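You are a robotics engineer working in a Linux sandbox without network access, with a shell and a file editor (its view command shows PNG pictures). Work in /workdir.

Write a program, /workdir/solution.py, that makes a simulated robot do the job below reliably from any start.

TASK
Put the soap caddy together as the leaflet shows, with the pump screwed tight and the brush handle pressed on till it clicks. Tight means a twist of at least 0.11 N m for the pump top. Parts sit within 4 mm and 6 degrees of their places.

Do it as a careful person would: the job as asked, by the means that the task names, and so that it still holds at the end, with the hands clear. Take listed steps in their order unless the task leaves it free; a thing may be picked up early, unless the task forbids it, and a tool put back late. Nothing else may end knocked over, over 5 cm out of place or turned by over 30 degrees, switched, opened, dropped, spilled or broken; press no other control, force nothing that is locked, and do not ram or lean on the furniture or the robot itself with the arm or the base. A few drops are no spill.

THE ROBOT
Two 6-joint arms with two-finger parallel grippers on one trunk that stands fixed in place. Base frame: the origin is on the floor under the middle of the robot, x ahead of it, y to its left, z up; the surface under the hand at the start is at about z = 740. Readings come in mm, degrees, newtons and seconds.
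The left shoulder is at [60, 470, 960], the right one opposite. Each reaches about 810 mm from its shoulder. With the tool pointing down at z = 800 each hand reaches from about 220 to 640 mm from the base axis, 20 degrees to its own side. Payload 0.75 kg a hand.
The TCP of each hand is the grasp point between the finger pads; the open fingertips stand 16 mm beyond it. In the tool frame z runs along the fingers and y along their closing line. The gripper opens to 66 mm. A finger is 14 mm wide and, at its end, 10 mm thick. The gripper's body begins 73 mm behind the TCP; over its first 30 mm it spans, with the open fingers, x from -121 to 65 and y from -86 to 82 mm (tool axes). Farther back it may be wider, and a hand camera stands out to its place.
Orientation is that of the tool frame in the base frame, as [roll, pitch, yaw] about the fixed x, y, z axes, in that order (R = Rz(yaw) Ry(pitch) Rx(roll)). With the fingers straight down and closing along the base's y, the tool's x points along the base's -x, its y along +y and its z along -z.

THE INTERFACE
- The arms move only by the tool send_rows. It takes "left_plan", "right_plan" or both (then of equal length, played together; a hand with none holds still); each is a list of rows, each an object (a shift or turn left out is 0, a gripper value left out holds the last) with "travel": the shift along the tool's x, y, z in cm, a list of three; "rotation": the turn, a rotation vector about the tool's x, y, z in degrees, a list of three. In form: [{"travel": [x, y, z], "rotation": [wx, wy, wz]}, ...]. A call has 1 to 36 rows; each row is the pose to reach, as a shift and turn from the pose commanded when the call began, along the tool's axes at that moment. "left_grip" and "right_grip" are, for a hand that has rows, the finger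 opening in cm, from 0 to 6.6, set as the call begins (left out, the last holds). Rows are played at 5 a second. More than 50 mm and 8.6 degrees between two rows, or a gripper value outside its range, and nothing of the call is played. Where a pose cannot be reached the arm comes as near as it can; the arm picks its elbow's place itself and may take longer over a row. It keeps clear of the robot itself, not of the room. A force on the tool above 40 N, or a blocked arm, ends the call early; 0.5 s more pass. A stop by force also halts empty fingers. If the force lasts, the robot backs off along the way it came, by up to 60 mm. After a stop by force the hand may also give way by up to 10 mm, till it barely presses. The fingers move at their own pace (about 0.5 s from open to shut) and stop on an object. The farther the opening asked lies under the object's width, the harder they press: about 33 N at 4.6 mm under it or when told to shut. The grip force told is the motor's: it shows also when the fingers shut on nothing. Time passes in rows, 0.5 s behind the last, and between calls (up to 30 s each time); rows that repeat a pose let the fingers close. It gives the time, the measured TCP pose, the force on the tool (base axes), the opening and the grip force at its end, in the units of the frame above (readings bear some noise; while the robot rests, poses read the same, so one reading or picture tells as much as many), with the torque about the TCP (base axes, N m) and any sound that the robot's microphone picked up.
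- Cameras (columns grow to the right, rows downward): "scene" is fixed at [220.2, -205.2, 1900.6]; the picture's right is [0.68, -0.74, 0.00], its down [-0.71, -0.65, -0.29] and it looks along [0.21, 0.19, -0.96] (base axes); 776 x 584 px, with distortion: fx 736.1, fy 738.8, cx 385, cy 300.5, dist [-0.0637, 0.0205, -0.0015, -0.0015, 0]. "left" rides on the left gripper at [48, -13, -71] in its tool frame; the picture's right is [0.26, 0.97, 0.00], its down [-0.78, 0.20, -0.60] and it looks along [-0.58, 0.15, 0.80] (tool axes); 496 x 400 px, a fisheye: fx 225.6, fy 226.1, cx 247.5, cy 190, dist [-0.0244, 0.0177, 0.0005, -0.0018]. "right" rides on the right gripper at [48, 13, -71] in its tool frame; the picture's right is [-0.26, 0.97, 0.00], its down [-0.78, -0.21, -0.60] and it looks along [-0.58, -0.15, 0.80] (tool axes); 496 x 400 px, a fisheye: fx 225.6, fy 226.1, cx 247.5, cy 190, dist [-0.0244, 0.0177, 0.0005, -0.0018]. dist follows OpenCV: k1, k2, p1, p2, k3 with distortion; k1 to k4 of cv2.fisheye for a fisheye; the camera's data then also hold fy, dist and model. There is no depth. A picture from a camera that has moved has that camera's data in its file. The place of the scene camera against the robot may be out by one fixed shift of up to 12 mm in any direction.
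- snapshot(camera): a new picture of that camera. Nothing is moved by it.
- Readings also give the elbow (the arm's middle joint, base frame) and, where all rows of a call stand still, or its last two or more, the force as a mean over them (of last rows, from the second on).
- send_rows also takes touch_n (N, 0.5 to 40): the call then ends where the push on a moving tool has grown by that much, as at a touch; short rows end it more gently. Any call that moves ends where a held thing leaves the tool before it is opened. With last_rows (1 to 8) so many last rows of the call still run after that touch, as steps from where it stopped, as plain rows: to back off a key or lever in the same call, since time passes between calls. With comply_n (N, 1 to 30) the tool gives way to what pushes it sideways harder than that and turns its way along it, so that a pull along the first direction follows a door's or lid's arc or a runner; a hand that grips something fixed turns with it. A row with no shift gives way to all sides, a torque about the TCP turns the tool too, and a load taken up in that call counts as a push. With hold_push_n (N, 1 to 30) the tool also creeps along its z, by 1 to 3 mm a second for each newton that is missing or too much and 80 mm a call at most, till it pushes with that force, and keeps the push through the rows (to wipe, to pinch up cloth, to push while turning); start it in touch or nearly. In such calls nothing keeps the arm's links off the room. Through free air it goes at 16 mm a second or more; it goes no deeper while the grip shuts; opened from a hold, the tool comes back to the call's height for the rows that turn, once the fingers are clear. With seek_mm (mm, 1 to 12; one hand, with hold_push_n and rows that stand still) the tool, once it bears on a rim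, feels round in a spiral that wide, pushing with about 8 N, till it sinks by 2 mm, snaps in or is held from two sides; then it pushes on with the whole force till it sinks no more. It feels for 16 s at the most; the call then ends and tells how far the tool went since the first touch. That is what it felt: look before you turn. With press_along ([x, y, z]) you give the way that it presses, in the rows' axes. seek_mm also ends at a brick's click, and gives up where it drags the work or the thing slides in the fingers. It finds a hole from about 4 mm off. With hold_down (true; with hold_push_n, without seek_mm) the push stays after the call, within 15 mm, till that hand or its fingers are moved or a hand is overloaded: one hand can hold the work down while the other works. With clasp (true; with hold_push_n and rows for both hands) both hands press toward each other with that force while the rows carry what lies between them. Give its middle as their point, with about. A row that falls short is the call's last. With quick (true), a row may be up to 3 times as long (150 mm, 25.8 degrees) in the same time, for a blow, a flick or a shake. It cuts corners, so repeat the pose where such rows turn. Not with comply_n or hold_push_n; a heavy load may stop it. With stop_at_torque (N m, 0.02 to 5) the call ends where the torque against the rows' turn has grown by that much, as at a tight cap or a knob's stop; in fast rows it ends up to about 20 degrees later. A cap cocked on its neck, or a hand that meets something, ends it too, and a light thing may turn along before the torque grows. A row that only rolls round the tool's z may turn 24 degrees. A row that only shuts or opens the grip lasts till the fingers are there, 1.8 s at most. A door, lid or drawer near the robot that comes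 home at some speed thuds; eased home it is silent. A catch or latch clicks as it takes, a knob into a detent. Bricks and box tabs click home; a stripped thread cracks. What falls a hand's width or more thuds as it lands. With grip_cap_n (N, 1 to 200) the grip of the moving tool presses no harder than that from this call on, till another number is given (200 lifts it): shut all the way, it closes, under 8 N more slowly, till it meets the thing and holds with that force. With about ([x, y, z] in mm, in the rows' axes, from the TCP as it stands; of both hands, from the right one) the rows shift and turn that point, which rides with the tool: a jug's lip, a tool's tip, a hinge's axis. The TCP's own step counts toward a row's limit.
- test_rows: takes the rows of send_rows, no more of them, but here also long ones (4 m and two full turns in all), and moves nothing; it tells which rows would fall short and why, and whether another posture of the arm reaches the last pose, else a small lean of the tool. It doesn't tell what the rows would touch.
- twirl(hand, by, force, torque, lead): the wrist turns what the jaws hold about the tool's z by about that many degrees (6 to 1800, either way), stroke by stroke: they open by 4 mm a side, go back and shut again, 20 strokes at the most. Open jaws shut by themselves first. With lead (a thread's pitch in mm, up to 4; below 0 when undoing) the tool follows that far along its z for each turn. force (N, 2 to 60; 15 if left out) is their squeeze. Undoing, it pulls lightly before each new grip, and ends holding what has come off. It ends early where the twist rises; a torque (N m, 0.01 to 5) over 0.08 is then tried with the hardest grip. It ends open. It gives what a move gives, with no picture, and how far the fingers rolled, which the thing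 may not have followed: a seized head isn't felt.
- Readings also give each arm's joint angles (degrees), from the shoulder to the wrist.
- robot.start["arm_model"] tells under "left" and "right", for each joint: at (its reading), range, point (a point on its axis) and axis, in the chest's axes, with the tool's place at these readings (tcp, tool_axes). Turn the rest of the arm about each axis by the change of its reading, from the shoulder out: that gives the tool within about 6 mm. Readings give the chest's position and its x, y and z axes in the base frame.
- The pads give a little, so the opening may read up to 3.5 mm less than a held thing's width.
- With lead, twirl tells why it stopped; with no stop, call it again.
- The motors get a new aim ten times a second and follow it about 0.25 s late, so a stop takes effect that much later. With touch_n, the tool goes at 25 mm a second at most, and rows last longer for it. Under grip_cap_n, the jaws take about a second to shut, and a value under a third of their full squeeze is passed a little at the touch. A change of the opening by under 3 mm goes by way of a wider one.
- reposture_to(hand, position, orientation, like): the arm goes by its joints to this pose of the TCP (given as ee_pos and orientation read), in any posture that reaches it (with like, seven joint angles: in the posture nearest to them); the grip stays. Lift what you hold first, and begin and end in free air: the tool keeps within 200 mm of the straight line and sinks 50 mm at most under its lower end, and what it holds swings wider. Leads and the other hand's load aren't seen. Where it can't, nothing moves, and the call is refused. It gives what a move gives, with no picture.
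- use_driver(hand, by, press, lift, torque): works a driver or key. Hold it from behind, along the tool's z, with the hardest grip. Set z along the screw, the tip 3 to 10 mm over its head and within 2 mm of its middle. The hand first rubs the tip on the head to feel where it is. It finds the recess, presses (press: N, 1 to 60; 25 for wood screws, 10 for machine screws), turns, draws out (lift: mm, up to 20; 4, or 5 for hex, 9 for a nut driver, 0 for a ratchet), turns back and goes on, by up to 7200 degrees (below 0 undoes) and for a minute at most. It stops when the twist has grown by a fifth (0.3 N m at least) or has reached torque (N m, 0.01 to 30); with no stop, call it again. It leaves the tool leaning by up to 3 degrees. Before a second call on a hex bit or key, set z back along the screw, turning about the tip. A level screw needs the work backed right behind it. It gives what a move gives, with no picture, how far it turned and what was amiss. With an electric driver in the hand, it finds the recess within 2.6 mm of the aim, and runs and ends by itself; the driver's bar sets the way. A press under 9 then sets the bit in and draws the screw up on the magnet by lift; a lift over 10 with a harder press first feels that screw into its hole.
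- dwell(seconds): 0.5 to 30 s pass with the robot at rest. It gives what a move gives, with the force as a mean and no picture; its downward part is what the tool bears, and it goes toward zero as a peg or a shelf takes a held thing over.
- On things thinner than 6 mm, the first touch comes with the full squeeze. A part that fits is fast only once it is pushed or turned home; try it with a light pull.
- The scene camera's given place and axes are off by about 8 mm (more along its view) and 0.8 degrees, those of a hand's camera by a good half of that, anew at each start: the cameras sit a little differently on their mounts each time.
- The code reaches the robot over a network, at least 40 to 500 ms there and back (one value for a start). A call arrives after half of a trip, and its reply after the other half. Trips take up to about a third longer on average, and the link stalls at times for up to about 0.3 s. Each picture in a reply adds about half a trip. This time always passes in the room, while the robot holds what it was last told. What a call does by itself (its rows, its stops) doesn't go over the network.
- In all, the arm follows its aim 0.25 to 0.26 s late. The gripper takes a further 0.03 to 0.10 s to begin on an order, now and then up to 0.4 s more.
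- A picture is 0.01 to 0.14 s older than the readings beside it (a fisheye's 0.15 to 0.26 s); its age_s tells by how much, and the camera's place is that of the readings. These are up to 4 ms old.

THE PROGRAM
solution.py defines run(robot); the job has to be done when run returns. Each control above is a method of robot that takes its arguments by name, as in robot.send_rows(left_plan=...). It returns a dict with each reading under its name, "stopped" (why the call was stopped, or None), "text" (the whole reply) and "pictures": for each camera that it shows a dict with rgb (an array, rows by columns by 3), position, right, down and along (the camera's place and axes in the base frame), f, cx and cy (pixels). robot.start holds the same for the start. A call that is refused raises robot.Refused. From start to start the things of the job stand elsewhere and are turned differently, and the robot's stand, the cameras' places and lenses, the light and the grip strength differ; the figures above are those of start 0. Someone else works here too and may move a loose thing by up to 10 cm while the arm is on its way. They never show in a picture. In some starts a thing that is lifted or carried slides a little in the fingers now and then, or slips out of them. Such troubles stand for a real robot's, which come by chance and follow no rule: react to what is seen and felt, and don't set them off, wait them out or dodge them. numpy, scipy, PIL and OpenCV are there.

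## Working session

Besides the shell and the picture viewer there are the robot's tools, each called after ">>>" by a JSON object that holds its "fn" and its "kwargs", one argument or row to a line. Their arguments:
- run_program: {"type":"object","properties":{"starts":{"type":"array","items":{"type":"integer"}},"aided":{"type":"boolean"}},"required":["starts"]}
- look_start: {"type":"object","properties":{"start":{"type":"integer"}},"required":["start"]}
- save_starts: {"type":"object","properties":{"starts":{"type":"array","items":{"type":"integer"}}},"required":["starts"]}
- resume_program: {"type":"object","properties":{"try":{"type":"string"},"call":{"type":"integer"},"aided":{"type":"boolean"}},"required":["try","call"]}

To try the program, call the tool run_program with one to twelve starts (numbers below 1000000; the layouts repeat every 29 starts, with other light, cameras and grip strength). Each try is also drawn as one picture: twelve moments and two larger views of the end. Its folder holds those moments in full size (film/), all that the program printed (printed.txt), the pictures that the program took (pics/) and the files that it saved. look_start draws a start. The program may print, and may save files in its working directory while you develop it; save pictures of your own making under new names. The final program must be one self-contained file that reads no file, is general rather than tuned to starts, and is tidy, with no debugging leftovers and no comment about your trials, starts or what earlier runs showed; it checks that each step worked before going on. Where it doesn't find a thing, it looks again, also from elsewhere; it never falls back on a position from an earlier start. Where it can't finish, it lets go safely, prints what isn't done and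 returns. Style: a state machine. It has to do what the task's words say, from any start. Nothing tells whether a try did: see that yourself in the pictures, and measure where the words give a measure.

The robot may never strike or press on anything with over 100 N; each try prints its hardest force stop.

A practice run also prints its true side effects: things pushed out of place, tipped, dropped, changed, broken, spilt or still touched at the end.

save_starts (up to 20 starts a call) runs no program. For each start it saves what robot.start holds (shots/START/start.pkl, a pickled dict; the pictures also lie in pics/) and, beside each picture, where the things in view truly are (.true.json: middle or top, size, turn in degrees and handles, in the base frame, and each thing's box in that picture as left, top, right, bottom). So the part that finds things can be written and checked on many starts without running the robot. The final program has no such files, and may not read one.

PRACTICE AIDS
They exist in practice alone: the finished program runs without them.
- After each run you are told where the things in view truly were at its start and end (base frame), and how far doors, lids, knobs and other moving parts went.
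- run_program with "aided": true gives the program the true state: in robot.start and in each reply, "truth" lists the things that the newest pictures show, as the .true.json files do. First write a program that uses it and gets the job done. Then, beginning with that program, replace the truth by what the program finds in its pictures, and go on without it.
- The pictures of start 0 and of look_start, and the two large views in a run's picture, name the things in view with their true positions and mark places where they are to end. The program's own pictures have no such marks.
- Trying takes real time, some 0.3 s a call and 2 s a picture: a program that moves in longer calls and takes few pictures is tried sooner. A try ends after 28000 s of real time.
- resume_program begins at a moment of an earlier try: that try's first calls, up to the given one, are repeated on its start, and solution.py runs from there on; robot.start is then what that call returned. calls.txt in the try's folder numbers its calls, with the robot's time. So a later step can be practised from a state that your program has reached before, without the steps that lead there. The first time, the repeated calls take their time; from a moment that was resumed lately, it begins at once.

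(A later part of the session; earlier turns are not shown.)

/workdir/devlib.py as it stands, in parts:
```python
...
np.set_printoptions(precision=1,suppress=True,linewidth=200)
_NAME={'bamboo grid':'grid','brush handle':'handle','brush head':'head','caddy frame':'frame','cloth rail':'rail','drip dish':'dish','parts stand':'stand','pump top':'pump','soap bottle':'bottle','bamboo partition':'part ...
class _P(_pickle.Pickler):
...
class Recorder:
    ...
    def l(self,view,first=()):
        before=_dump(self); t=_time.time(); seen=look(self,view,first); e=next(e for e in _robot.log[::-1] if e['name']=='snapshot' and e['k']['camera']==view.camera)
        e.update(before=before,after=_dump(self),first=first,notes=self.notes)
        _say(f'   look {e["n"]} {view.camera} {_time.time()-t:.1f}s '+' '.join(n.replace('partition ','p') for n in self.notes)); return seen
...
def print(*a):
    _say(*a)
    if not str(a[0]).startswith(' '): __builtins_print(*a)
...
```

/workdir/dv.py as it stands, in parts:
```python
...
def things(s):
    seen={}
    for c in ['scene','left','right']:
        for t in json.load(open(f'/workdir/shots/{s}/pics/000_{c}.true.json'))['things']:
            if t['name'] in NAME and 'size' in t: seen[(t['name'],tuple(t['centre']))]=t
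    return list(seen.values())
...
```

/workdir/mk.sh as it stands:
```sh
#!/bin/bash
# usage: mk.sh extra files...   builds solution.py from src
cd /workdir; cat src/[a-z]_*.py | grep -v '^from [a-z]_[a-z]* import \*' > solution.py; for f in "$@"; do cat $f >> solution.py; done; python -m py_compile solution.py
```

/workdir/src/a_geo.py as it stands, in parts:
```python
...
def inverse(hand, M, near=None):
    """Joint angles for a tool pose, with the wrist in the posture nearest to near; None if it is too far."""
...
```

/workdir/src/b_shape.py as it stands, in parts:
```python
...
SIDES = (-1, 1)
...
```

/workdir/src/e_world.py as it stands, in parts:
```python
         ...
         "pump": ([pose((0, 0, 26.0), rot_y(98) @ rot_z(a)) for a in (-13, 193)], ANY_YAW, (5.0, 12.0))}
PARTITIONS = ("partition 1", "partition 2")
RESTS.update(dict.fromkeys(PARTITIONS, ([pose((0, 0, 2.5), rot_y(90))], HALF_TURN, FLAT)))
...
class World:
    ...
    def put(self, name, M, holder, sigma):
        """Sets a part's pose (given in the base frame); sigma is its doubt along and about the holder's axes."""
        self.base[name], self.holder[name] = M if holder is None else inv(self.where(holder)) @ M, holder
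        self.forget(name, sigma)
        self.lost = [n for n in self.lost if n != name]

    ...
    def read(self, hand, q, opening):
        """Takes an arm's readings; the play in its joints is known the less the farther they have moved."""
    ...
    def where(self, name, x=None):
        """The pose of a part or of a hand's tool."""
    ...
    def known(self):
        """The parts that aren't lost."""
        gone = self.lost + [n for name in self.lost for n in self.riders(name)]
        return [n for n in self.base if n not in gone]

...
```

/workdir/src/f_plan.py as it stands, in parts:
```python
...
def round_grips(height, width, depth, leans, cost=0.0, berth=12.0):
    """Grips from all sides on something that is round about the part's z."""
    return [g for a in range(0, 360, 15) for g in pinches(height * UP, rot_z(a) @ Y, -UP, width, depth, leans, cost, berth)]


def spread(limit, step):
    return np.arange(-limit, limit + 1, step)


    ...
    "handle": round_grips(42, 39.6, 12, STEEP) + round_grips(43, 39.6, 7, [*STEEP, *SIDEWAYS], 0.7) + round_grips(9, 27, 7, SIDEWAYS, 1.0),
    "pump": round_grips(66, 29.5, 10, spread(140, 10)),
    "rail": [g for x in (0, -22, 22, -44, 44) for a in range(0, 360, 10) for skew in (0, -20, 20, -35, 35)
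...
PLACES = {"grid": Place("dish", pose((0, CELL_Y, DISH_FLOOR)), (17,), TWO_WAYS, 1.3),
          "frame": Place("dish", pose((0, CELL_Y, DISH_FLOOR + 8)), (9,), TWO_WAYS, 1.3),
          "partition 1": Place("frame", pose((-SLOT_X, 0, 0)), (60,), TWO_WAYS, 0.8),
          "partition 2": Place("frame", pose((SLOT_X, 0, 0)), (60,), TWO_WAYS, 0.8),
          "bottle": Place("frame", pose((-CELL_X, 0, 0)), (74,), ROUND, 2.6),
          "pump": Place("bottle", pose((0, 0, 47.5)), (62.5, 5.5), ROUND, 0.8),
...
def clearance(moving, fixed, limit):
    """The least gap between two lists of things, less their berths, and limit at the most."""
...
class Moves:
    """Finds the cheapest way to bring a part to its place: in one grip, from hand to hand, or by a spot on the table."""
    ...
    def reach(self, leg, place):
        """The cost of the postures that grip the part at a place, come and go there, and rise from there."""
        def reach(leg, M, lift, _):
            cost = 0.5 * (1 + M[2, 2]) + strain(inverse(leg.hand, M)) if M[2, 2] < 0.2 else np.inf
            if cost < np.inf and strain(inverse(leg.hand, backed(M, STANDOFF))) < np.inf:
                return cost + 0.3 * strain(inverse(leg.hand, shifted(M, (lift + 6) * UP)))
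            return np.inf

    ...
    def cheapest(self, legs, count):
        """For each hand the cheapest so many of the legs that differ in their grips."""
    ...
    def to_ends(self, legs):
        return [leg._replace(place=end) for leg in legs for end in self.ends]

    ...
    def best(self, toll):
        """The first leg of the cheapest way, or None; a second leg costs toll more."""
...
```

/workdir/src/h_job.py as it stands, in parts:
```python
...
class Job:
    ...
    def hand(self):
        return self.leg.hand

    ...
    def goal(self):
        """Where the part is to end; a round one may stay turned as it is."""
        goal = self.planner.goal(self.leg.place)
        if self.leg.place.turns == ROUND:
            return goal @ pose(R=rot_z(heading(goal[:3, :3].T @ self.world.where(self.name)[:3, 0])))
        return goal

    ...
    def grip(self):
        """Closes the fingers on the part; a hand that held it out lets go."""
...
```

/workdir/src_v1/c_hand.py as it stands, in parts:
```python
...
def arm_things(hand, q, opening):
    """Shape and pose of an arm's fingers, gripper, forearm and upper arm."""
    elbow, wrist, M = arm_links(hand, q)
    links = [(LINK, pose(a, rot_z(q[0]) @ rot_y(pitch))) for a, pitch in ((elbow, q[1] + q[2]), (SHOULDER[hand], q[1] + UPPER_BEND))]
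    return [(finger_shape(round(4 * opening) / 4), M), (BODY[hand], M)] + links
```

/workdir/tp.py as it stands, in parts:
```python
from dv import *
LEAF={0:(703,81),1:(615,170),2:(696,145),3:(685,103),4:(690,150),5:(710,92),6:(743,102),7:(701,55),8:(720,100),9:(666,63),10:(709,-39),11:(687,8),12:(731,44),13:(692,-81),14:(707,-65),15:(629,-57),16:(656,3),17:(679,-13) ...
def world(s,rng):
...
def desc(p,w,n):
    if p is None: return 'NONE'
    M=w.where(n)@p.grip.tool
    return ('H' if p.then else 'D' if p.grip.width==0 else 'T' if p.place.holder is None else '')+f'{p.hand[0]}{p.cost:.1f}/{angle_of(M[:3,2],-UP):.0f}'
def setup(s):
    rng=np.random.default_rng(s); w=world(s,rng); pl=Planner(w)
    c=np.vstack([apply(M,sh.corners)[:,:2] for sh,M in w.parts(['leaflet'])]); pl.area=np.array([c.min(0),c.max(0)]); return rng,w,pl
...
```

```bash
cd /workdir; export OMP_NUM_THREADS=1 OPENBLAS_NUM_THREADS=1; sed -i 's/4:(690,150)/4:(645,-128)/; s/8:(720,100)/8:(645,70)/' tp.py; (timeout 560 python tp.py $(seq 0 2 28) > /tmp/tp0.txt 2>&1 &) ; timeout 560 python tp.py $(seq 1 2 27) > /tmp/tp1.txt 2>&1; sleep 5; cat /tmp/tp0.txt /tmp/tp1.txt | sort -n
```

```text
0 grid l3.4/24 | fram l0.6/0 | part r1.2/30 | part r0.5/10 | bott r0.9/20 | pump NONE | head r2.2/0 | hand r1.6/30 | rail l4.5/8 20s 
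1 grid r2.1/16 | fram l0.6/0 | part r4.2/42 | part r1.1/30 | bott l1.1/30 | pump l3.9/13 | head r4.0/10 | hand r0.9/0 | rail l6.4/35 30s 
2 grid l1.5/8 | fram l0.6/0 | part Hr16.1/58 | part r4.2/42 | bott l1.5/40 | pump NONE | head r2.3/0 | hand l1.6/20 | rail l4.3/8 17s 
3 grid l5.7/24 | fram l0.6/0 | part r8.9/50 | part r1.4/30 | bott r1.7/40 | pump NONE | head r2.2/0 | hand r0.9/0 | rail l4.5/8 31s 
4 grid r1.3/8 | fram l0.7/16 | part r0.1/0 | part r0.1/0 | bott r0.3/0 | pump l2.2/13 | head r2.2/0 | hand r0.9/0 | rail Hl7.8/2 39s 
5 grid Tr11.3/24 r2.1/16 | fram l0.6/0 | part r3.6/40 | part r0.5/20 | bott r1.0/30 | pump NONE | head r2.2/0 | hand r0.9/0 | rail l4.5/8 68s 
6 grid Dl12.8/30 l1.8/16 | fram l0.7/8 | part r3.9/42 | part r1.3/30 | bott l1.2/30 | pump l1.5/28 | head r3.2/5 | hand r5.2/50 | rail l4.4/8 47s 
7 grid l1.7/16 | fram l0.7/16 | part Hr9.4/60 | part r1.9/40 | bott l0.9/20 | pump r2.0/8 | head r2.2/0 | hand l1.6/30 | rail l4.5/8 20s 
8 grid l1.1/8 | fram l0.6/0 | part r4.0/42 | part r3.5/42 | bott l0.3/0 | pump Tl4.5/3 l1.3/18 | head r3.3/10 | hand l0.9/0 | rail l6.3/35 49s 
9 grid l1.1/8 | fram l0.6/0 | part r4.1/30 | part r0.7/20 | bott r1.0/30 | pump r3.5/38 | head r2.2/0 | hand l1.1/10 | rail l6.4/35 37s 
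10 grid Hr12.0/32 | fram l0.6/8 | part r0.5/20 | part r0.3/10 | bott r0.5/10 | pump Tl5.2/32 l0.9/18 | head r2.2/0 | hand r0.9/0 | rail l4.4/8 43s 
11 grid Dl12.0/30 l1.1/0 | fram l0.6/0 | part r4.0/42 | part r0.6/20 | bott r1.0/30 | pump NONE | head r2.2/0 | hand r0.9/0 | rail l4.5/8 46s 
12 grid Hr11.6/24 | fram l0.7/16 | part r4.1/42 | part r1.0/30 | bott l1.1/30 | pump r2.0/8 | head r2.3/0 | hand r1.1/10 | rail l4.5/8 34s 
13 grid r1.7/16 | fram l1.2/24 | part r0.3/10 | part r0.2/0 | bott r0.3/0 | pump r3.3/15 | head r2.2/0 | hand r0.9/0 | rail Hl7.9/2 21s 
14 grid r2.3/24 | fram l0.8/24 | part r0.5/20 | part r0.3/10 | bott r0.3/0 | pump r3.0/22 | head r2.2/0 | hand r0.9/0 | rail Hl8.1/2 36s 
15 grid l1.8/8 | fram l0.6/0 | part r0.2/0 | part r0.1/0 | bott r0.5/10 | pump Tr5.2/3 r0.8/28 | head r2.2/0 | hand r1.4/20 | rail l7.6/35 57s 
16 grid l3.4/24 | fram l0.6/0 | part r0.4/10 | part r0.3/10 | bott r0.9/20 | pump r3.5/28 | head r2.2/0 | hand r0.9/0 | rail l4.6/8 46s 
17 grid r2.4/16 | fram l0.6/0 | part r5.3/50 | part r2.3/40 | bott r0.9/20 | pump l4.5/17 | head r2.2/0 | hand r1.1/10 | rail l4.7/8 48s 
18 grid r1.3/0 | fram l0.6/0 | part r0.5/20 | part r0.3/10 | bott r0.9/20 | pump l5.0/49 | head r2.2/0 | hand r0.9/0 | rail l4.3/8 29s 
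19 grid l1.3/8 | fram l0.6/8 | part Hr15.4/50 | part r2.8/50 | bott l0.9/20 | pump l2.0/38 | head r2.4/0 | hand r1.3/20 | rail l4.5/8 18s 
20 grid Dl13.6/30 l2.6/24 | fram l0.7/0 | part r3.1/50 | part r1.9/40 | bott r1.4/40 | pump r1.1/18 | head r2.2/0 | hand r1.0/0 | rail l4.6/8 40s 
21 grid Hr11.2/32 | fram l8.0/33 | part r2.5/40 | part r1.2/30 | bott r0.5/10 | pump r3.1/18 | head r2.2/0 | hand r1.0/0 | rail Hl8.2/2 59s 
22 grid l2.9/24 | fram l0.6/0 | part r0.3/10 | part r0.2/0 | bott r0.5/10 | pump l1.3/28 | head r2.2/0 | hand r0.9/0 | rail Hl8.2/2 23s 
23 grid r1.8/16 | fram l0.6/0 | part r0.3/10 | part r0.3/0 | bott r0.5/10 | pump NONE | head r2.2/0 | hand r0.9/0 | rail Hl8.1/2 34s 
24 grid l1.1/0 | fram l0.6/0 | part r4.0/42 | part r0.7/20 | bott l1.1/30 | pump r3.0/22 | head r2.4/5 | hand r1.1/10 | rail l4.5/8 19s 
25 grid l1.1/0 | fram l0.6/0 | part r3.5/40 | part r0.4/10 | bott r1.3/30 | pump Tl4.9/22 l1.0/18 | head r2.2/0 | hand r0.9/0 | rail l5.1/8 70s 
26 grid l2.2/8 | fram l0.6/0 | part l4.9/50 | part r0.8/20 | bott l1.1/30 | pump l1.4/18 | head r2.2/0 | hand r0.9/0 | rail l6.3/35 49s 
28 grid l6.1/32 | fram l0.6/0 | part Hr9.5/50 | part r1.0/30 | bott r1.2/30 | pump NONE | head r2.2/0 | hand r0.9/0 | rail l4.3/8 61s 
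```

```bash
cd /workdir; export OMP_NUM_THREADS=1 OPENBLAS_NUM_THREADS=1; cat > t.py <<'E'
from tp import *
for s in (0,2,3,5,11,23,28):
    rng,w,pl=setup(s)
    for n in ('grid','frame','partition 1','partition 2','bottle'): w.put(n,pl.goal(PLACES[n]),PLACES[n].holder,[1]*6)
    m=Moves(pl,'pump',[])
    print(s,'dish',w.where('dish')[:3,3],'bottle',w.where('bottle')[:3,3],'pump',w.where('pump')[:3,3],w.where('pump')[:3,2])
    t=m.cheapest(m.first,25); ends=m.to_ends(m.all)
    ok=[l for l in ends if m.reach(l,l.place)<np.inf]
    g=m.cheapest(ends,25)
    print('  takes',len(t),'reach',len(ok),'gives',[(l.hand[0],round(l.cost,1),round(l.grip.tool[2,2],2)) for l in g][::5])
E
python t.py
```

```text
0 dish [365.   6. 740.] bottle [363.57  77.94 758.  ] pump [578.21  77.59 766.  ] [ 0.96  0.25 -0.14]
  takes 0 reach 10488 gives [('l', np.float64(0.5), np.float64(-0.34)), ('l', np.float64(0.5), np.float64(-0.34)), ('l', np.float64(0.5), np.float64(-0.34)), ('l', np.float64(0.5), np.float64(-0.34)), ('l', np.float64(0.5), np.float64(-0.34)), ('r', np.float64(0.7), np.float64(-0.17)), ('r', np.float64(0.7), np.float64(-0.17)), ('r', np.float64(0.7), np.float64(-0.17)), ('r', np.float64(0.7), np.float64(-0.17)), ('r', np.float64(0.7), np.float64(-0.17))]
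2 dish [384.  84. 740.] bottle [376.31 155.54 758.  ] pump [ 655.58 -109.1   766.  ] [ 0.39 -0.91 -0.14]
  takes 0 reach 9816 gives [('l', np.float64(0.5), np.float64(-0.34)), ('l', np.float64(0.5), np.float64(-0.34)), ('l', np.float64(0.5), np.float64(-0.34)), ('l', np.float64(0.5), np.float64(-0.34)), ('l', np.float64(0.5), np.float64(-0.34)), ('r', np.float64(0.5), np.float64(-0.64)), ('r', np.float64(0.5), np.float64(-0.64)), ('r', np.float64(0.5), np.float64(-0.64)), ('r', np.float64(0.5), np.float64(-0.64)), ('r', np.float64(0.5), np.float64(-0.64))]
3 dish [407.  53. 740.] bottle [395.57 124.04 758.  ] pump [ 655.67 -167.42  766.  ] [ 0.31 -0.94 -0.14]
  takes 0 reach 9528 gives [('l', np.float64(0.5), np.float64(-0.34)), ('l', np.float64(0.5), np.float64(-0.34)), ('l', np.float64(0.5), np.float64(-0.34)), ('l', np.float64(0.5), np.float64(-0.34)), ('l', np.float64(0.5), np.float64(-0.34)), ('r', np.float64(0.6), np.float64(-0.17)), ('r', np.float64(0.6), np.float64(-0.17)), ('r', np.float64(0.6), np.float64(-0.17)), ('r', np.float64(0.6), np.float64(-0.17)), ('r', np.float64(0.6), np.float64(-0.17))]
5 dish [387.  31. 740.] bottle [380.56 102.67 758.  ] pump [ 764.79 -273.23  766.  ] [-0.99 -0.1  -0.14]
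  takes 0 reach 10008 gives [('l', np.float64(0.5), np.float64(-0.34)), ('l', np.float64(0.5), np.float64(-0.34)), ('l', np.float64(0.5), np.float64(-0.34)), ('l', np.float64(0.5), np.float64(-0.34)), ('l', np.float64(0.5), np.float64(-0.34)), ('r', np.float64(0.6), np.float64(-0.17)), ('r', np.float64(0.6), np.float64(-0.17)), ('r', np.float64(0.6), np.float64(-0.17)), ('r', np.float64(0.6), np.float64(-0.17)), ('r', np.float64(0.6), np.float64(-0.17))]
11 dish [362.  56. 740.] bottle [353.06 127.4  758.  ] pump [664.94  11.76 766.  ] [-0.99  0.   -0.14]
  takes 0 reach 10512 gives [('l', np.float64(0.5), np.float64(-0.34)), ('l', np.float64(0.5), np.float64(-0.34)), ('l', np.float64(0.5), np.float64(-0.34)), ('l', np.float64(0.5), np.float64(-0.34)), ('l', np.float64(0.5), np.float64(-0.34)), ('r', np.float64(0.7), np.float64(-0.17)), ('r', np.float64(0.7), np.float64(-0.17)), ('r', np.float64(0.7), np.float64(-0.17)), ('r', np.float64(0.7), np.float64(-0.17)), ('r', np.float64(0.7), np.float64(-0.17))]
23 dish [316. -26. 740.] bottle [308.31  45.54 758.  ] pump [ 646.28 -216.51  766.  ] [-0.62 -0.77 -0.14]
  takes 0 reach 12432 gives [('l', np.float64(0.5), np.float64(-0.34)), ('l', np.float64(0.5), np.float64(-0.34)), ('l', np.float64(0.5), np.float64(-0.34)), ('l', np.float64(0.5), np.float64(-0.34)), ('l', np.float64(0.5), np.float64(-0.34)), ('r', np.float64(0.6), np.float64(-0.34)), ('r', np.float64(0.6), np.float64(-0.34)), ('r', np.float64(0.6), np.float64(-0.34)), ('r', np.float64(0.6), np.float64(-0.34)), ('r', np.float64(0.6), np.float64(-0.34))]
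28 dish [362.  51. 740.] bottle [359.32 122.91 758.  ] pump [ 661.9  -244.43  766.  ] [ 0.74 -0.66 -0.14]
  takes 0 reach 10296 gives [('l', np.float64(0.5), np.float64(-0.34)), ('l', np.float64(0.5), np.float64(-0.34)), ('l', np.float64(0.5), np.float64(-0.34)), ('l', np.float64(0.5), np.float64(-0.34)), ('l', np.float64(0.5), np.float64(-0.34)), ('r', np.float64(0.7), np.float64(-0.17)), ('r', np.float64(0.7), np.float64(-0.17)), ('r', np.float64(0.7), np.float64(-0.17)), ('r', np.float64(0.7), np.float64(-0.17)), ('r', np.float64(0.7), np.float64(-0.17))]
```

```bash
cd /workdir; export OMP_NUM_THREADS=1 OPENBLAS_NUM_THREADS=1; grep -n -A2 '"pump"' src_v1/f_plan.py | head -30; cat > t.py <<'E'
from tp import *
for s in (0,2,3,5,11,23,28):
    rng,w,pl=setup(s)
    for n in ('grid','frame','partition 1','partition 2','bottle'): w.put(n,pl.goal(PLACES[n]),PLACES[n].holder,[1]*6)
    m=Moves(pl,'pump',[])
    ok=[l for l in m.first if m.reach(l,m.source)<np.inf]
    print(s,len(m.first),len(ok),[t for t in things(s) if t['name']=='pump top'], m.source.gates)
    for l in ok[:3]:
        M=m.source.seat@l.grip.tool; q=inverse(l.hand,M); th=arm_things(l.hand,q,l.grip.opening)[:3]
        print('   ',l.hand,M[:3,2],[round(clearance([t],m.obstacles,10),1) for t in th],round(clearance(th[:2],[(m.shape,m.source.seat)],10),1))
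E
python t.py
```

```text
49:    "pump": round_grips(66, 29.5, 10, spread(110, 10)),
50-    "rail": [g for x in (0, -20, 20, -40, 40) for a in range(0, 360, 10) for skew in (0, -20, 20, -35, 35)
51-             for g in pinches(np.array([x, 0, RAIL_BAR]), rot_x(a) @ Y, rot_x(a) @ -UP, 18, 7, [skew], abs(x) / 40 + abs(skew) / 30)],
--
74:          "pump": Place("bottle", pose((0, 0, 47.5)), (62.5, 5.5), ROUND),
75-          "head": Place("frame", pose((CELL_X, 0, 0)), (60,), ROUND),
76-          "handle": Place("head", pose((0, 0, 30.1)), (12,), ROUND, 25),
0 1392 31 [{'name': 'pump top', 'centre': [624.0, 100.0, 759.0], 'size': [30.0, 51.0, 102.0], 'yaw': -119.0, 'tilt': 99, 'foot_top_z': [735.0, 784.0]}] (np.float64(21.0),)
    left [ 0.87 -0.42 -0.25] [np.float64(-16.9), np.float64(-50.9), np.float64(-6.2)] 6.0
    left [ 0.78 -0.57 -0.26] [np.float64(-15.6), np.float64(-49.3), np.float64(-5.6)] 6.0
    left [ 0.67 -0.7  -0.26] [np.float64(-15.1), np.float64(-48.6), np.float64(7.1)] 6.0
2 1392 36 [{'name': 'pump top', 'centre': [665.0, -159.0, 756.0], 'size': [30.0, 51.0, 102.0], 'yaw': -159.0, 'tilt': 99, 'foot_top_z': [730.0, 783.0]}] (np.float64(21.0),)
    right [ 0.5   0.15 -0.85] [np.float64(-7.6), np.float64(3.8), np.float64(10.0)] 6.2
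    right [ 0.44  0.32 -0.84] [np.float64(-8.5), np.float64(10.0), np.float64(10.0)] 6.2
    right [ 0.37  0.47 -0.8 ] [np.float64(-9.2), np.float64(10.0), np.float64(10.0)] 5.5
3 1392 46 [{'name': 'pump top', 'centre': [662.0, -218.0, 756.0], 'size': [30.0, 51.0, 102.0], 'yaw': 45.0, 'tilt': 99, 'foot_top_z': [730.0, 783.0], 'box': [263, 213, 304, 234]}] (np.float64(21.0),)
    right [ 0.56 -0.23 -0.8 ] [np.float64(-9.2), np.float64(-13.8), np.float64(10.0)] 6.2
    right [ 0.54 -0.06 -0.84] [np.float64(-8.6), np.float64(-11.2), np.float64(10.0)] 6.2
    right [ 0.51  0.11 -0.85] [np.float64(-7.6), np.float64(-4.8), np.float64(10.0)] 6.2
5 1392 72 [{'name': 'pump top', 'centre': [716.0, -287.0, 756.0], 'size': [30.0, 51.0, 102.0], 'yaw': 170.0, 'tilt': 99, 'foot_top_z': [730.0, 783.0], 'box': [267, 223, 301, 242]}] (np.float64(21.0),)
    right [ 0.98  0.02 -0.2 ] [np.float64(-10.0), np.float64(-40.8), np.float64(-8.7)] -6.8
    right [ 0.93 -0.02 -0.36] [np.float64(-9.9), np.float64(-25.0), np.float64(-3.0)] -4.9
    right [ 0.86 -0.06 -0.51] [np.float64(-9.5), np.float64(-22.8), np.float64(10.0)] -0.3
11 1392 34 [{'name': 'pump top', 'centre': [615.0, 22.0, 756.0], 'size': [30.0, 51.0, 102.0], 'yaw': -136.0, 'tilt': 99, 'foot_top_z': [730.0, 783.0]}] (np.float64(21.0),)
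    left [ 0.61 -0.26 -0.75] [np.float64(-3.8), np.float64(9.9), np.float64(10.0)] -2.1
    left [ 0.74 -0.23 -0.64] [np.float64(-3.5), np.float64(-16.5), np.float64(10.0)] -4.9
    left [ 0.84 -0.19 -0.5 ] [np.float64(-2.9), np.float64(-42.3), np.float64(-9.6)] -6.5
23 1392 159 [{'name': 'pump top', 'centre': [607.0, -249.0, 756.0], 'size': [30.0, 51.0, 102.0], 'yaw': 65.0, 'tilt': 99, 'foot_top_z': [730.0, 783.0], 'box': [227, 202, 275, 226]}] (np.float64(21.0),)
    right [-0.09  0.25 -0.96] [np.float64(-0.6), np.float64(-1.5), np.float64(10.0)] 6.0
    right [ 0.02  0.38 -0.93] [np.float64(-1.4), np.float64(-21.4), np.float64(10.0)] 6.0
    right [ 0.13  0.5  -0.86] [np.float64(-1.9), np.float64(-32.3), np.float64(10.0)] 5.9
28 1392 45 [{'name': 'pump top', 'centre': [706.0, -270.0, 749.0], 'size': [30.0, 51.0, 102.0], 'yaw': -150.0, 'tilt': 83, 'foot_top_z': [720.0, 779.0], 'box': [276, 212, 306, 241]}] (np.float64(21.0),)
    right [ 0.46  0.18 -0.87] [np.float64(-7.2), np.float64(10.0), np.float64(10.0)] 6.0
    right [ 0.56  0.05 -0.83] [np.float64(-7.8), np.float64(-0.1), np.float64(10.0)] 6.0
    right [ 0.64 -0.09 -0.76] [np.float64(-8.2), np.float64(-2.9), np.float64(10.0)] 6.0
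```

```bash
cd /workdir; export OMP_NUM_THREADS=1 OPENBLAS_NUM_THREADS=1; cat > t.py <<'E'
from tp import *
for s in (0,2,3,5,11,23,28):
    rng,w,pl=setup(s)
    for n in ('grid','frame','partition 1','partition 2','bottle'): w.put(n,pl.goal(PLACES[n]),PLACES[n].holder,[1]*6)
    m=Moves(pl,'pump',[])
    ok=[l for l in m.first if m.reach(l,m.source)<np.inf]
    names=[n for n in w.known() if n!='pump']+['table','trunk','bl','br']
    print(s,len(ok),pl.area.ravel())
    for l in sorted(ok,key=lambda l:(m.source.seat@l.grip.tool)[2,2])[:3]:
        M=m.source.seat@l.grip.tool; q=inverse(l.hand,M); th=arm_things(l.hand,q,l.grip.opening)[:3]
        print('   ',l.hand,M[:3,2],M[:3,1],M[:3,3],[(i,n,round(c,1)) for i,t in enumerate(th) for n,o in zip(names,m.obstacles) if (c:=float(clearance([t],[o],10)))<5],round(clearance(th[:2],[(m.shape,m.source.seat)],10),1))
E
python t.py
```

```text
0 31 [ 294.17 -279.99  677.31  357.24]
    left [ 0.35 -0.42 -0.84] [-0.29  0.8  -0.52] [639.16  96.99 762.25] [(0, 'table', -8.6)] 6.2
    left [ 0.35 -0.42 -0.84] [ 0.29 -0.8   0.52] [639.16  96.99 762.25] [(0, 'table', -8.6)] 6.2
    left [ 0.5  -0.34 -0.8 ] [-0.29  0.8  -0.52] [638.19  96.47 761.99] [(0, 'table', -9.2)] 6.2
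2 36 [ 290.61 -215.1   704.34  442.66]
    right [ 0.5   0.15 -0.85] [0.81 0.27 0.52] [ 677.98 -170.21  762.35] [(0, 'table', -7.6), (1, 'stand', 3.8)] 6.2
    right [ 0.5   0.15 -0.85] [-0.81 -0.27 -0.52] [ 677.98 -170.21  762.35] [(0, 'table', -7.6), (1, 'stand', 3.7)] 6.2
    right [ 0.44  0.32 -0.84] [0.81 0.27 0.52] [ 678.38 -171.27  762.27] [(0, 'table', -8.5)] 6.2
3 46 [ 294.87 -273.78  697.18  394.15]
    right [ 0.51  0.11 -0.85] [0.83 0.2  0.52] [ 673.03 -230.14  762.35] [(0, 'table', -7.6), (1, 'stand', -4.8)] 6.2
    right [ 0.51  0.11 -0.85] [-0.83 -0.2  -0.52] [ 673.03 -230.14  762.35] [(0, 'table', -7.6)] 6.2
    right [ 0.47  0.28 -0.84] [0.83 0.2  0.52] [ 673.34 -231.23  762.27] [(0, 'table', -8.5), (1, 'stand', 2.5), (1, 'br', 1.8)] 6.2
5 72 [ 319.15 -317.9   765.21  366.96]
    right [ 0.46  0.08 -0.88] [ 0.1  -0.99 -0.03] [ 696.72 -280.02  762.55] [(0, 'table', 3.5), (1, 'stand', -10.2)] 6.0
    right [ 0.46  0.08 -0.88] [-0.1   0.99  0.03] [ 696.72 -280.02  762.55] [(0, 'table', 2.7), (1, 'stand', -6.9)] 5.4
    right [ 0.48 -0.17 -0.86] [-0.06  0.97 -0.22] [ 696.59 -278.44  762.4 ] [(0, 'table', -1.9), (1, 'stand', -18.1)] 5.9
11 34 [ 296.45 -255.76  665.28  393.38]
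    left [ 0.61 -0.26 -0.75] [-0.05 -0.96  0.29] [595.62  13.72 761.69] [(0, 'table', -3.8)] -2.1
    left [ 0.61 -0.26 -0.75] [ 0.05  0.96 -0.29] [595.62  13.72 761.69] [(0, 'table', -3.8)] -3.3
    left [ 0.45 -0.5  -0.74] [ 0.08  0.85 -0.52] [596.67  15.31 761.63] [(0, 'table', -9.5)] 0.7
23 159 [ 254.35 -300.37  648.22  358.71]
    right [ 0.   -0.05 -1.  ] [ 0.77 -0.63  0.03] [ 605.05 -266.93  763.31] [(0, 'stand', -9.7)] 6.0
    right [ 0.   -0.05 -1.  ] [-0.77  0.63 -0.03] [ 605.05 -266.93  763.31] [(0, 'stand', -9.7)] 6.0
    right [ 0.11  0.09 -0.99] [ 0.77 -0.63  0.03] [ 604.34 -267.8   763.25] [(0, 'stand', -10.2), (0, 'table', 4.9)] 6.0
28 45 [ 292.96 -318.16  760.13  399.9 ]
    right [ 0.46  0.18 -0.87] [-0.63 -0.62 -0.46] [ 707.91 -288.87  762.46] [(0, 'table', -7.2)] 6.0
    right [ 0.46  0.18 -0.87] [0.63 0.62 0.46] [ 707.91 -288.87  762.46] [(0, 'table', -7.2), (1, 'stand', 0.8)] 6.0
    right [ 0.56  0.05 -0.83] [-0.63 -0.62 -0.46] [ 707.26 -287.99  762.19] [(0, 'table', -7.8), (1, 'stand', -0.1)] 6.0
```

```bash
cd /workdir; export OMP_NUM_THREADS=1 OPENBLAS_NUM_THREADS=1; python - <<'E'
s=open('src/f_plan.py').read()
s=s.replace('''"pump": round_grips(66, 29.5, 10, spread(140, 10)),''','''"pump": round_grips(66, 29.5, 10, spread(140, 10)) + round_grips(38, 5, 5, [u * a for u in SIDES for a in range(45, 136, 15)], 1.5),''')
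open('src/f_plan.py','w').write(s)
E
./mk.sh devlib.py; cat > t.py <<'E'
from tp import *
for s in map(int,sys.argv[1:]):
    rng,w,pl=setup(s)
    for n in ('grid','frame','partition 1','partition 2','bottle'): w.put(n,pl.goal(PLACES[n]),PLACES[n].holder,[1]*6)
    t=time.time();p=Moves(pl,'pump',[]).best(3); print(s,desc(p,w,'pump'),p and p.grip.width,time.time()-t,flush=True)
E
python t.py 0 2 3 5 & python t.py 11 23 28; wait
```

```text
11 Tl10.3/49 5 18.109276056289673
0 Tl6.3/37 5 18.749149322509766
2 Tr7.8/33 5 20.496463537216187
23 Tr6.9/26 5 21.966009616851807
3 Tr6.6/33 5 13.596348524093628
28 Tr6.2/28 5 17.563957691192627
5 NONE None 5.522424936294556
```

>>> {"fn": "run_program", "kwargs": {
  "starts": [3,7,22],
  "aided": true
}}

```text
start 3: the program ran to its end; ended at 393 s after 149 calls; force stops 0; side effects: none; picture: runs/030_start3/film.png
truly, at the start (base frame, mm): drip dish middle [407.0, 53.0, 758.0], turned -92.0 degrees; bamboo grid middle [547.0, 68.0, 744.0], turned -94.0 degrees; caddy frame middle [547.0, 291.0, 770.0], turned 97.0 degrees; bamboo partition middle [628.0, -82.0, 785.0], turned -95.0 degrees; bamboo partition middle [624.0, -127.0, 785.0], turned -95.0 degrees; soap bottle middle [477.0, -118.0, 795.0], turned -9.0 degrees; brush head middle [391.0, -158.0, 761.0], turned -164.0 degrees; cloth rail middle [374.0, 305.0, 747.0], turned -85.0 degrees; pump top middle [662.0, -218.0, 756.0], turned 45.0 degrees; brush handle middle [514.0, -218.0, 767.0], turned -120.0 degrees; teal mailer left inner wall middle [363.0, -356.0, 741.0], turned to 0.0 degrees (shut 90.0, open 0.0); teal mailer left wall top middle [363.0, -390.0, 741.0], turned to 0.0 degrees (shut 90.0, open 0.0); teal mailer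 left outer wall middle [363.0, -425.0, 741.0], turned to -0.0 degrees (shut 90.0, open 0.0); teal mailer left front ear middle [274.0, -434.0, 741.0], turned to -0.0 degrees (shut 90.0, open 0.0); teal mailer left back ear middle [452.0, -434.0, 741.0], turned to 0.0 degrees (shut 90.0, open 0.0); parts stand middle [624.0, -132.0, 781.0], turned -95.0 degrees
truly, at the end (base frame, mm): drip dish middle [407.0, 53.0, 758.0], turned -92.0 degrees; bamboo grid middle [392.0, 54.0, 754.0], turned -92.0 degrees; caddy frame middle [393.0, 52.0, 788.0], turned 88.0 degrees; bamboo partition middle [628.0, -82.0, 785.0], turned -95.0 degrees; bamboo partition middle [394.0, 93.0, 795.0], turned 89.0 degrees; soap bottle middle [477.0, -118.0, 795.0], turned -9.0 degrees; brush head middle [391.0, -158.0, 761.0], turned -164.0 degrees; cloth rail middle [374.0, 305.0, 747.0], turned -85.0 degrees; pump top middle [662.0, -218.0, 756.0], turned 45.0 degrees; brush handle middle [514.0, -218.0, 767.0], turned -120.0 degrees; check valve middle [350.0, 467.0, 754.0], turned -90.0 degrees; check valve middle [350.0, 515.0, 754.0], turned -90.0 degrees; teal mailer left front ear middle [274.0, -434.0, 741.0], turned to -0.0 degrees (shut 90.0, open 0.0); teal mailer left outer wall middle [363.0, -425.0, 741.0], turned to -0.0 degrees (shut 90.0, open 0.0); teal mailer front wall middle [273.0, -550.0, 741.0], turned to 0.0 degrees (shut 90.0, open 0.0); teal mailer middle [363.0, -550.0, 741.0], turned -90.0 degrees
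truly, parts that move: teal mailer left inner wall turns from 90 (shut) to 0 (open) degrees: 0 at the start, 0 to 0 on the way, 0 at the end; teal mailer left wall top turns from 90 (shut) to 0 (open) degrees: 0 at the start, 0 to 0 on the way, 0 at the end; teal mailer left outer wall turns from 90 (shut) to 0 (open) degrees: -0 at the start, -0 to -0 on the way, -0 at the end; teal mailer left front ear turns from 90 (shut) to 0 (open) degrees: -0 at the start, -0 to -0 on the way, -0 at the end; teal mailer left back ear turns from 90 (shut) to 0 (open) degrees: 0 at the start, 0 to 0 on the way, 0 at the end; teal mailer front wall turns from 90 (shut) to 0 (open) degrees: 0 at the start, 0 to 0 on the way, 0 at the end; teal mailer left lid wing turns from 90 (shut) to 0 (open) degrees: 0 at the start, 0 to 0 on the way, 0 at the end
In carry: the right arm stopped: stopped in row 15 (right hand): the held thing left the tool; the commanded pose is now the measured one
In press: the partition 1 doesn't go home
Giving up: no way is left to move the partition 1
Not done: partition 1, partition 2, bottle, pump, head, handle, rail.
calls 149 real 618 {'send_rows': 366, 'snapshot': 77} 12:43:39

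start 7: the program ran to its end; ended at 1628 s after 613 calls; force stops 0; side effects: none; picture: runs/030_start7/film.png
truly, at the start (base frame, mm): drip dish middle [392.0, 70.0, 758.0], turned -91.0 degrees; bamboo grid middle [506.0, 60.0, 744.0], turned -88.0 degrees; caddy frame middle [607.0, 241.0, 770.0], turned -81.0 degrees; bamboo partition middle [623.0, -55.0, 785.0], turned -89.0 degrees; bamboo partition middle [624.0, -100.0, 785.0], turned -89.0 degrees; soap bottle middle [323.0, -117.0, 795.0], turned -88.0 degrees; brush head middle [420.0, -116.0, 761.0], turned 30.0 degrees; cloth rail middle [370.0, 329.0, 747.0], turned -92.0 degrees; pump top middle [430.0, -213.0, 756.0], turned -119.0 degrees; brush handle middle [579.0, 39.0, 767.0], turned -21.0 degrees; teal mailer left inner wall middle [363.0, -356.0, 741.0], turned to 0.0 degrees (shut 90.0, open 0.0); teal mailer left wall top middle [363.0, -390.0, 741.0], turned to 0.0 degrees (shut 90.0, open 0.0); teal mailer left outer wall middle [363.0, -425.0, 741.0], turned to -0.0 degrees (shut 90.0, open 0.0); teal mailer left front ear middle [274.0, -434.0, 741.0], turned to -0.0 degrees (shut 90.0, open 0.0); parts stand middle [624.0, -105.0, 781.0], turned -89.0 degrees; teal mailer left back ear middle [452.0, -434.0, 741.0], turned to 0.0 degrees (shut 90.0, open 0.0)
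truly, at the end (base frame, mm): drip dish middle [392.0, 72.0, 758.0], turned -91.0 degrees; bamboo grid middle [378.0, 73.0, 754.0], turned -91.0 degrees; caddy frame middle [378.0, 73.0, 788.0], turned -91.0 degrees; bamboo partition middle [377.0, 32.0, 795.0], turned -91.0 degrees; bamboo partition middle [378.0, 114.0, 795.0], turned -91.0 degrees; soap bottle middle [377.0, 141.0, 813.0], turned -76.0 degrees; brush head middle [445.0, -94.0, 761.0], turned 8.0 degrees; cloth rail middle [370.0, 329.0, 747.0], turned -92.0 degrees; pump top middle [367.0, 139.0, 847.0], turned -81.0 degrees; brush handle middle [579.0, 39.0, 767.0], turned -21.0 degrees; check valve middle [350.0, 467.0, 754.0], turned -90.0 degrees; check valve middle [350.0, 515.0, 754.0], turned -90.0 degrees; teal mailer left front ear middle [274.0, -434.0, 741.0], turned to -0.0 degrees (shut 90.0, open 0.0); teal mailer left outer wall middle [363.0, -425.0, 741.0], turned to -0.0 degrees (shut 90.0, open 0.0); teal mailer front wall middle [273.0, -550.0, 741.0], turned to 0.0 degrees (shut 90.0, open 0.0); teal mailer left wall top middle [363.0, -390.0, 741.0], turned to 0.0 degrees (shut 90.0, open 0.0)
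truly, parts that move: teal mailer left inner wall turns from 90 (shut) to 0 (open) degrees: 0 at the start, 0 to 0 on the way, 0 at the end; teal mailer left wall top turns from 90 (shut) to 0 (open) degrees: 0 at the start, 0 to 0 on the way, 0 at the end; teal mailer left outer wall turns from 90 (shut) to 0 (open) degrees: -0 at the start, -0 to -0 on the way, -0 at the end; teal mailer left front ear turns from 90 (shut) to 0 (open) degrees: -0 at the start, -0 to -0 on the way, -0 at the end; teal mailer left back ear turns from 90 (shut) to 0 (open) degrees: 0 at the start, 0 to 0 on the way, 0 at the end; teal mailer front wall turns from 90 (shut) to 0 (open) degrees: 0 at the start, 0 to 0 on the way, 0 at the end; teal mailer left lid wing turns from 90 (shut) to 0 (open) degrees: 0 at the start, 0 to 0 on the way, 0 at the end
The grid has moved.
In insert: the pump doesn't go in
In approach: the left arm has no clear way
In insert: the pump isn't where it should be
In grip: the fingers missed the head
The head has moved.
In grip: the fingers missed the head
In grip: the fingers missed the head
In grip: the fingers missed the head
In grip: the fingers missed the head
In grip: the fingers missed the head
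The head has moved.
In grip: the fingers missed the head
In grip: the fingers missed the head
Giving up: no way is left to move the head
Not done: head, handle, rail.
calls 613 real 2318 {'send_rows': 1544, 'snapshot': 297} 13:11:58

start 22: the program ran to its end; ended at 1643 s after 716 calls; force stops 0; side effects: none; picture: runs/030_start22/film.png
truly, at the start (base frame, mm): drip dish middle [309.0, -14.0, 758.0], turned -91.0 degrees; bamboo grid middle [490.0, 23.0, 744.0], turned -173.0 degrees; caddy frame middle [551.0, 211.0, 770.0], turned 86.0 degrees; bamboo partition middle [546.0, -160.0, 785.0], turned -68.0 degrees; bamboo partition middle [563.0, -202.0, 785.0], turned -68.0 degrees; soap bottle middle [341.0, -186.0, 795.0], turned -98.0 degrees; brush head middle [334.0, -298.0, 761.0], turned 45.0 degrees; cloth rail middle [373.0, 234.0, 747.0], turned -62.0 degrees; pump top middle [429.0, -32.0, 756.0], turned 46.0 degrees; brush handle middle [473.0, -186.0, 767.0], turned 100.0 degrees; parts stand middle [565.0, -207.0, 781.0], turned -68.0 degrees; teal mailer left inner wall middle [313.0, -456.0, 741.0], turned to 0.0 degrees (shut 90.0, open 0.0); check valve middle [300.0, 367.0, 754.0], turned -90.0 degrees; teal mailer left wall top middle [313.0, -490.0, 741.0], turned to 0.0 degrees (shut 90.0, open 0.0); teal mailer left outer wall middle [313.0, -525.0, 741.0], turned to -0.0 degrees (shut 90.0, open 0.0); hose nozzle middle [405.0, 390.0, 762.0], turned -90.0 degrees
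truly, at the end (base frame, mm): drip dish middle [308.0, -14.0, 758.0], turned -91.0 degrees; bamboo grid middle [294.0, -13.0, 754.0], turned 89.0 degrees; caddy frame middle [294.0, -14.0, 788.0], turned 89.0 degrees; bamboo partition middle [294.0, -55.0, 795.0], turned -91.0 degrees; bamboo partition middle [295.0, 27.0, 795.0], turned -91.0 degrees; soap bottle middle [295.0, 56.0, 813.0], turned 55.0 degrees; brush head middle [290.0, -81.0, 779.0], turned 103.0 degrees; cloth rail middle [555.0, 18.0, 747.0], turned -89.0 degrees; pump top middle [285.0, 58.0, 847.0], turned -103.0 degrees; brush handle middle [291.0, -81.0, 818.0], turned 140.0 degrees; compression nut middle [310.0, 485.0, 751.0], turned -90.0 degrees; check valve middle [300.0, 415.0, 754.0], turned -90.0 degrees; teal mailer left inner wall middle [313.0, -456.0, 741.0], turned to 0.0 degrees (shut 90.0, open 0.0); teal mailer left wall top middle [313.0, -490.0, 741.0], turned to 0.0 degrees (shut 90.0, open 0.0); hose nozzle middle [405.0, 460.0, 762.0], turned -90.0 degrees; teal mailer left outer wall middle [313.0, -525.0, 741.0], turned to -0.0 degrees (shut 90.0, open 0.0)
truly, parts that move: teal mailer left inner wall turns from 90 (shut) to 0 (open) degrees: 0 at the start, 0 to 0 on the way, 0 at the end; teal mailer left wall top turns from 90 (shut) to 0 (open) degrees: 0 at the start, 0 to 0 on the way, 0 at the end; teal mailer left outer wall turns from 90 (shut) to 0 (open) degrees: -0 at the start, -0 to -0 on the way, -0 at the end; teal mailer left front ear turns from 90 (shut) to 0 (open) degrees: -0 at the start, -0 to -0 on the way, -0 at the end; teal mailer left back ear turns from 90 (shut) to 0 (open) degrees: 0 at the start, 0 to 0 on the way, 0 at the end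; teal mailer front wall turns from 90 (shut) to 0 (open) degrees: 0 at the start, 0 to 0 on the way, 0 at the end; teal mailer left lid wing turns from 90 (shut) to 0 (open) degrees: 0 at the start, 0 to 0 on the way, 0 at the end
The handle has moved.
In press: the rail doesn't go home
In press: the rail doesn't go home
In press: the rail doesn't go home
In press: the rail doesn't go home
In press: the rail doesn't go home
In press: the rail doesn't go home
In press: the rail doesn't go home
In press: the rail doesn't go home
In press: the rail doesn't go home
In press: the rail doesn't go home
Giving up: no way is left to move the rail
Not done: rail.
calls 716 real 2712 {'send_rows': 1805, 'snapshot': 320} 13:18:33
```

```bash
cd /workdir; cut -c1-190 runs/030_start3/trace.txt | grep -v '^    arrive' | tail -75
```

```text
61 lift frame t=170 real=261
   look 63 left 0.7s frame 0.99/0 rail 0.99/0 bottle 0.97/1 stand 0.84/1
  slid [ 0.2 -0.2  2.2 -0.3  0.1 -0. ] sunk 32.348467432242245 30.0
63 carry frame t=172 real=265
64 watch frame t=177 real=271
66 insert frame t=192 real=298
   look 67 left 0.6s frame 0.96/0 dish 0.93/1 grid 0.89/2 bottle 0.92/3
   look 68 right 0.6s dish 0.90/1 frame 0.98/4 bottle 0.91/2 rail 0.98/2
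   look 71 left 0.5s frame 0.95/1 dish 1.00/1 grid 0.92/1 bottle 0.92/1
   look 72 right 0.5s dish 0.85/1 frame 0.94/3 bottle 0.83/0 rail 0.97/0
  hover [ 0.4  1.  12.9  0.  -0.3  0.2] [0.3 0.3 0.3 0.2 0.1 0.2]
  settled [ 0.  -0.1 11.6 -0.1  0.   0.1]
  entered [ 0.8  0.5  3.8  0.1 -0.2  0.1]
77 press frame t=208 real=328
   look 79 left 0.5s frame 0.96/0 dish - bottle 0.90/2
   look 80 right 0.7s dish 0.90/1 frame 0.89/2 bottle 0.98/0
  pressed [ 1.   0.1 -0.5  0.4 -0.   0. ] [-1.0, 2.3, 1.5] 0
80 release frame t=210 real=335
84 check frame t=217 real=344
   look 85 left 0.8s frame 0.97/1 dish 0.99/1 bottle 0.93/2 head 0.80/0
   look 86 right 0.8s dish 0.90/1 frame 0.93/2 rail 0.99/0 bottle 0.94/1
  placed frame [ 1.3  0.3 -0.5  0.  -0.1 -0. ]
86 choose frame t=217 real=348
86 choose frame t=217 real=348
87 approach partition 1 t=217 real=364 right cost 4.9 z [-0.7  0.  -0.7] at [12.6  0.  78.3] w 51 to frame False
   look 89 right 1.0s p1 0.98/1 frame 0.99/5 dish 0.85/0 bottle 0.92/1 stand 1.00/1 p2 1.00/1
   look 91 right 1.4s p1 0.99/1 stand 0.98/2 bottle 0.88/5 dish 0.82/1 pump 1.00/4 frame 0.92/3 p2 0.90/0
   look 93 right 1.1s p1 0.97/1 stand 0.99/3 dish 0.93/0 bottle 0.72/4 p2 0.86/0 pump 1.00/1
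93 grip partition 1 t=241 real=390
  width 49.7 of 51 [ 0.3 -0.5 -0.2 -0.   0.   0. ]
96 lift partition 1 t=248 real=397
   look 98 right 1.2s p1 0.91/1 stand 0.61/9 dish 0.88/0 frame 0.91/6 bottle 0.76/0
  slid [-1.1  0.2  0.   0.  -0.9 -0.1] sunk 5.192575558359167 6.560758761669298
98 carry partition 1 t=250 real=403
In carry: the right arm stopped: stopped in row 15 (right hand): the held thing left the tool; the commanded pose is now the measured one
100 recover partition 1 t=260 real=418
103 choose partition 1 t=264 real=423
103 seek partition 1 t=264 real=423
   look 108 left 0.2s dish 1.00/1
   look 109 right 0.5s frame 0.92/3 dish 0.95/1 stand 0.95/2 p2 0.98/0
   adopt partition 1 [np.float64(0.98), np.float64(0.98), np.float64(0.98), np.float64(0.97)] [  0.4   0.4  75.    0.6 179.6   0.1]
109 choose partition 1 t=293 real=467
110 approach partition 1 t=293 real=475 left cost 6.3 z [-1.   0.  -0.1] at [15.5  0.  54.3] w 51 to frame False
   look 113 left 1.0s p1 1.00/0 dish 0.85/1 frame 0.99/8 bottle 0.92/4 rail 0.99/1
   look 115 left 1.1s p1 1.00/1 dish 0.97/2 frame 1.00/2 bottle 0.97/3
   look 117 left 0.7s p1 1.00/0 dish 0.74/3 frame 1.00/1
117 grip partition 1 t=318 real=499
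  width 49.9 of 51 [-0.5  0.6  1.  -0.1  0.1 -0.1]
122 lift partition 1 t=329 real=506
   look 124 left 0.6s p1 1.00/1 dish 0.98/1 frame 0.99/1
  slid [ 1.   0.1 -1.6  0.1 -0.3  0. ] sunk 5.425018808332494 5.0
124 carry partition 1 t=331 real=511
125 watch partition 1 t=339 real=522
126 insert partition 1 t=347 real=535
   look 127 left 0.7s p1 0.98/6 frame 0.88/1 stand 0.93/1 p2 0.90/0
   look 128 right 0.6s frame 0.98/4 p1 1.00/4 dish 0.98/1
   look 131 left 0.8s p1 0.98/1 frame 0.85/1 stand 0.89/0 p2 0.93/0
   look 132 right 0.6s frame 0.99/2 p1 0.97/7 dish 0.97/1
  hover [-1.3 -0.5 65.7 -0.   0.8 -0.5] [0.4 0.3 0.2 0.2 0.2 0.4]
  settled [ 0.3  0.2 63.9  0.3  0.2 -0. ]
  entered [ 1.2 -0.1 57.2 -0.5 -0.4  0.3]
135 press partition 1 t=361 real=566
   look 137 left 0.2s frame 0.98/2 p1 -
   look 138 right 0.5s frame 0.97/2 p1 0.98/1 dish 0.98/1
  pressed [ 2.4  0.3 14.  -0.4 -1.2 -0.2] [-2.2, 3.3, 12.6] 0
   look 140 left 0.3s frame 0.97/0 p1 -
   look 141 right 0.7s frame 0.97/1 p1 0.97/1 dish 0.96/0
  pressed [ 2.1  0.6 13.9 -0.1 -0.9 -0.2] [-0.7, 3.2, 17.5] 0
In press: the partition 1 doesn't go home
141 recover partition 1 t=366 real=583
   look 143 left 0.9s p1 0.99/1 stand 0.90/0 frame 0.83/0 p2 0.93/0
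143 choose partition 1 t=370 real=591
Giving up: no way is left to move the partition 1
143 finish partition 1 t=370 real=593
Not done: partition 1, partition 2, bottle, pump, head, handle, rail.
```

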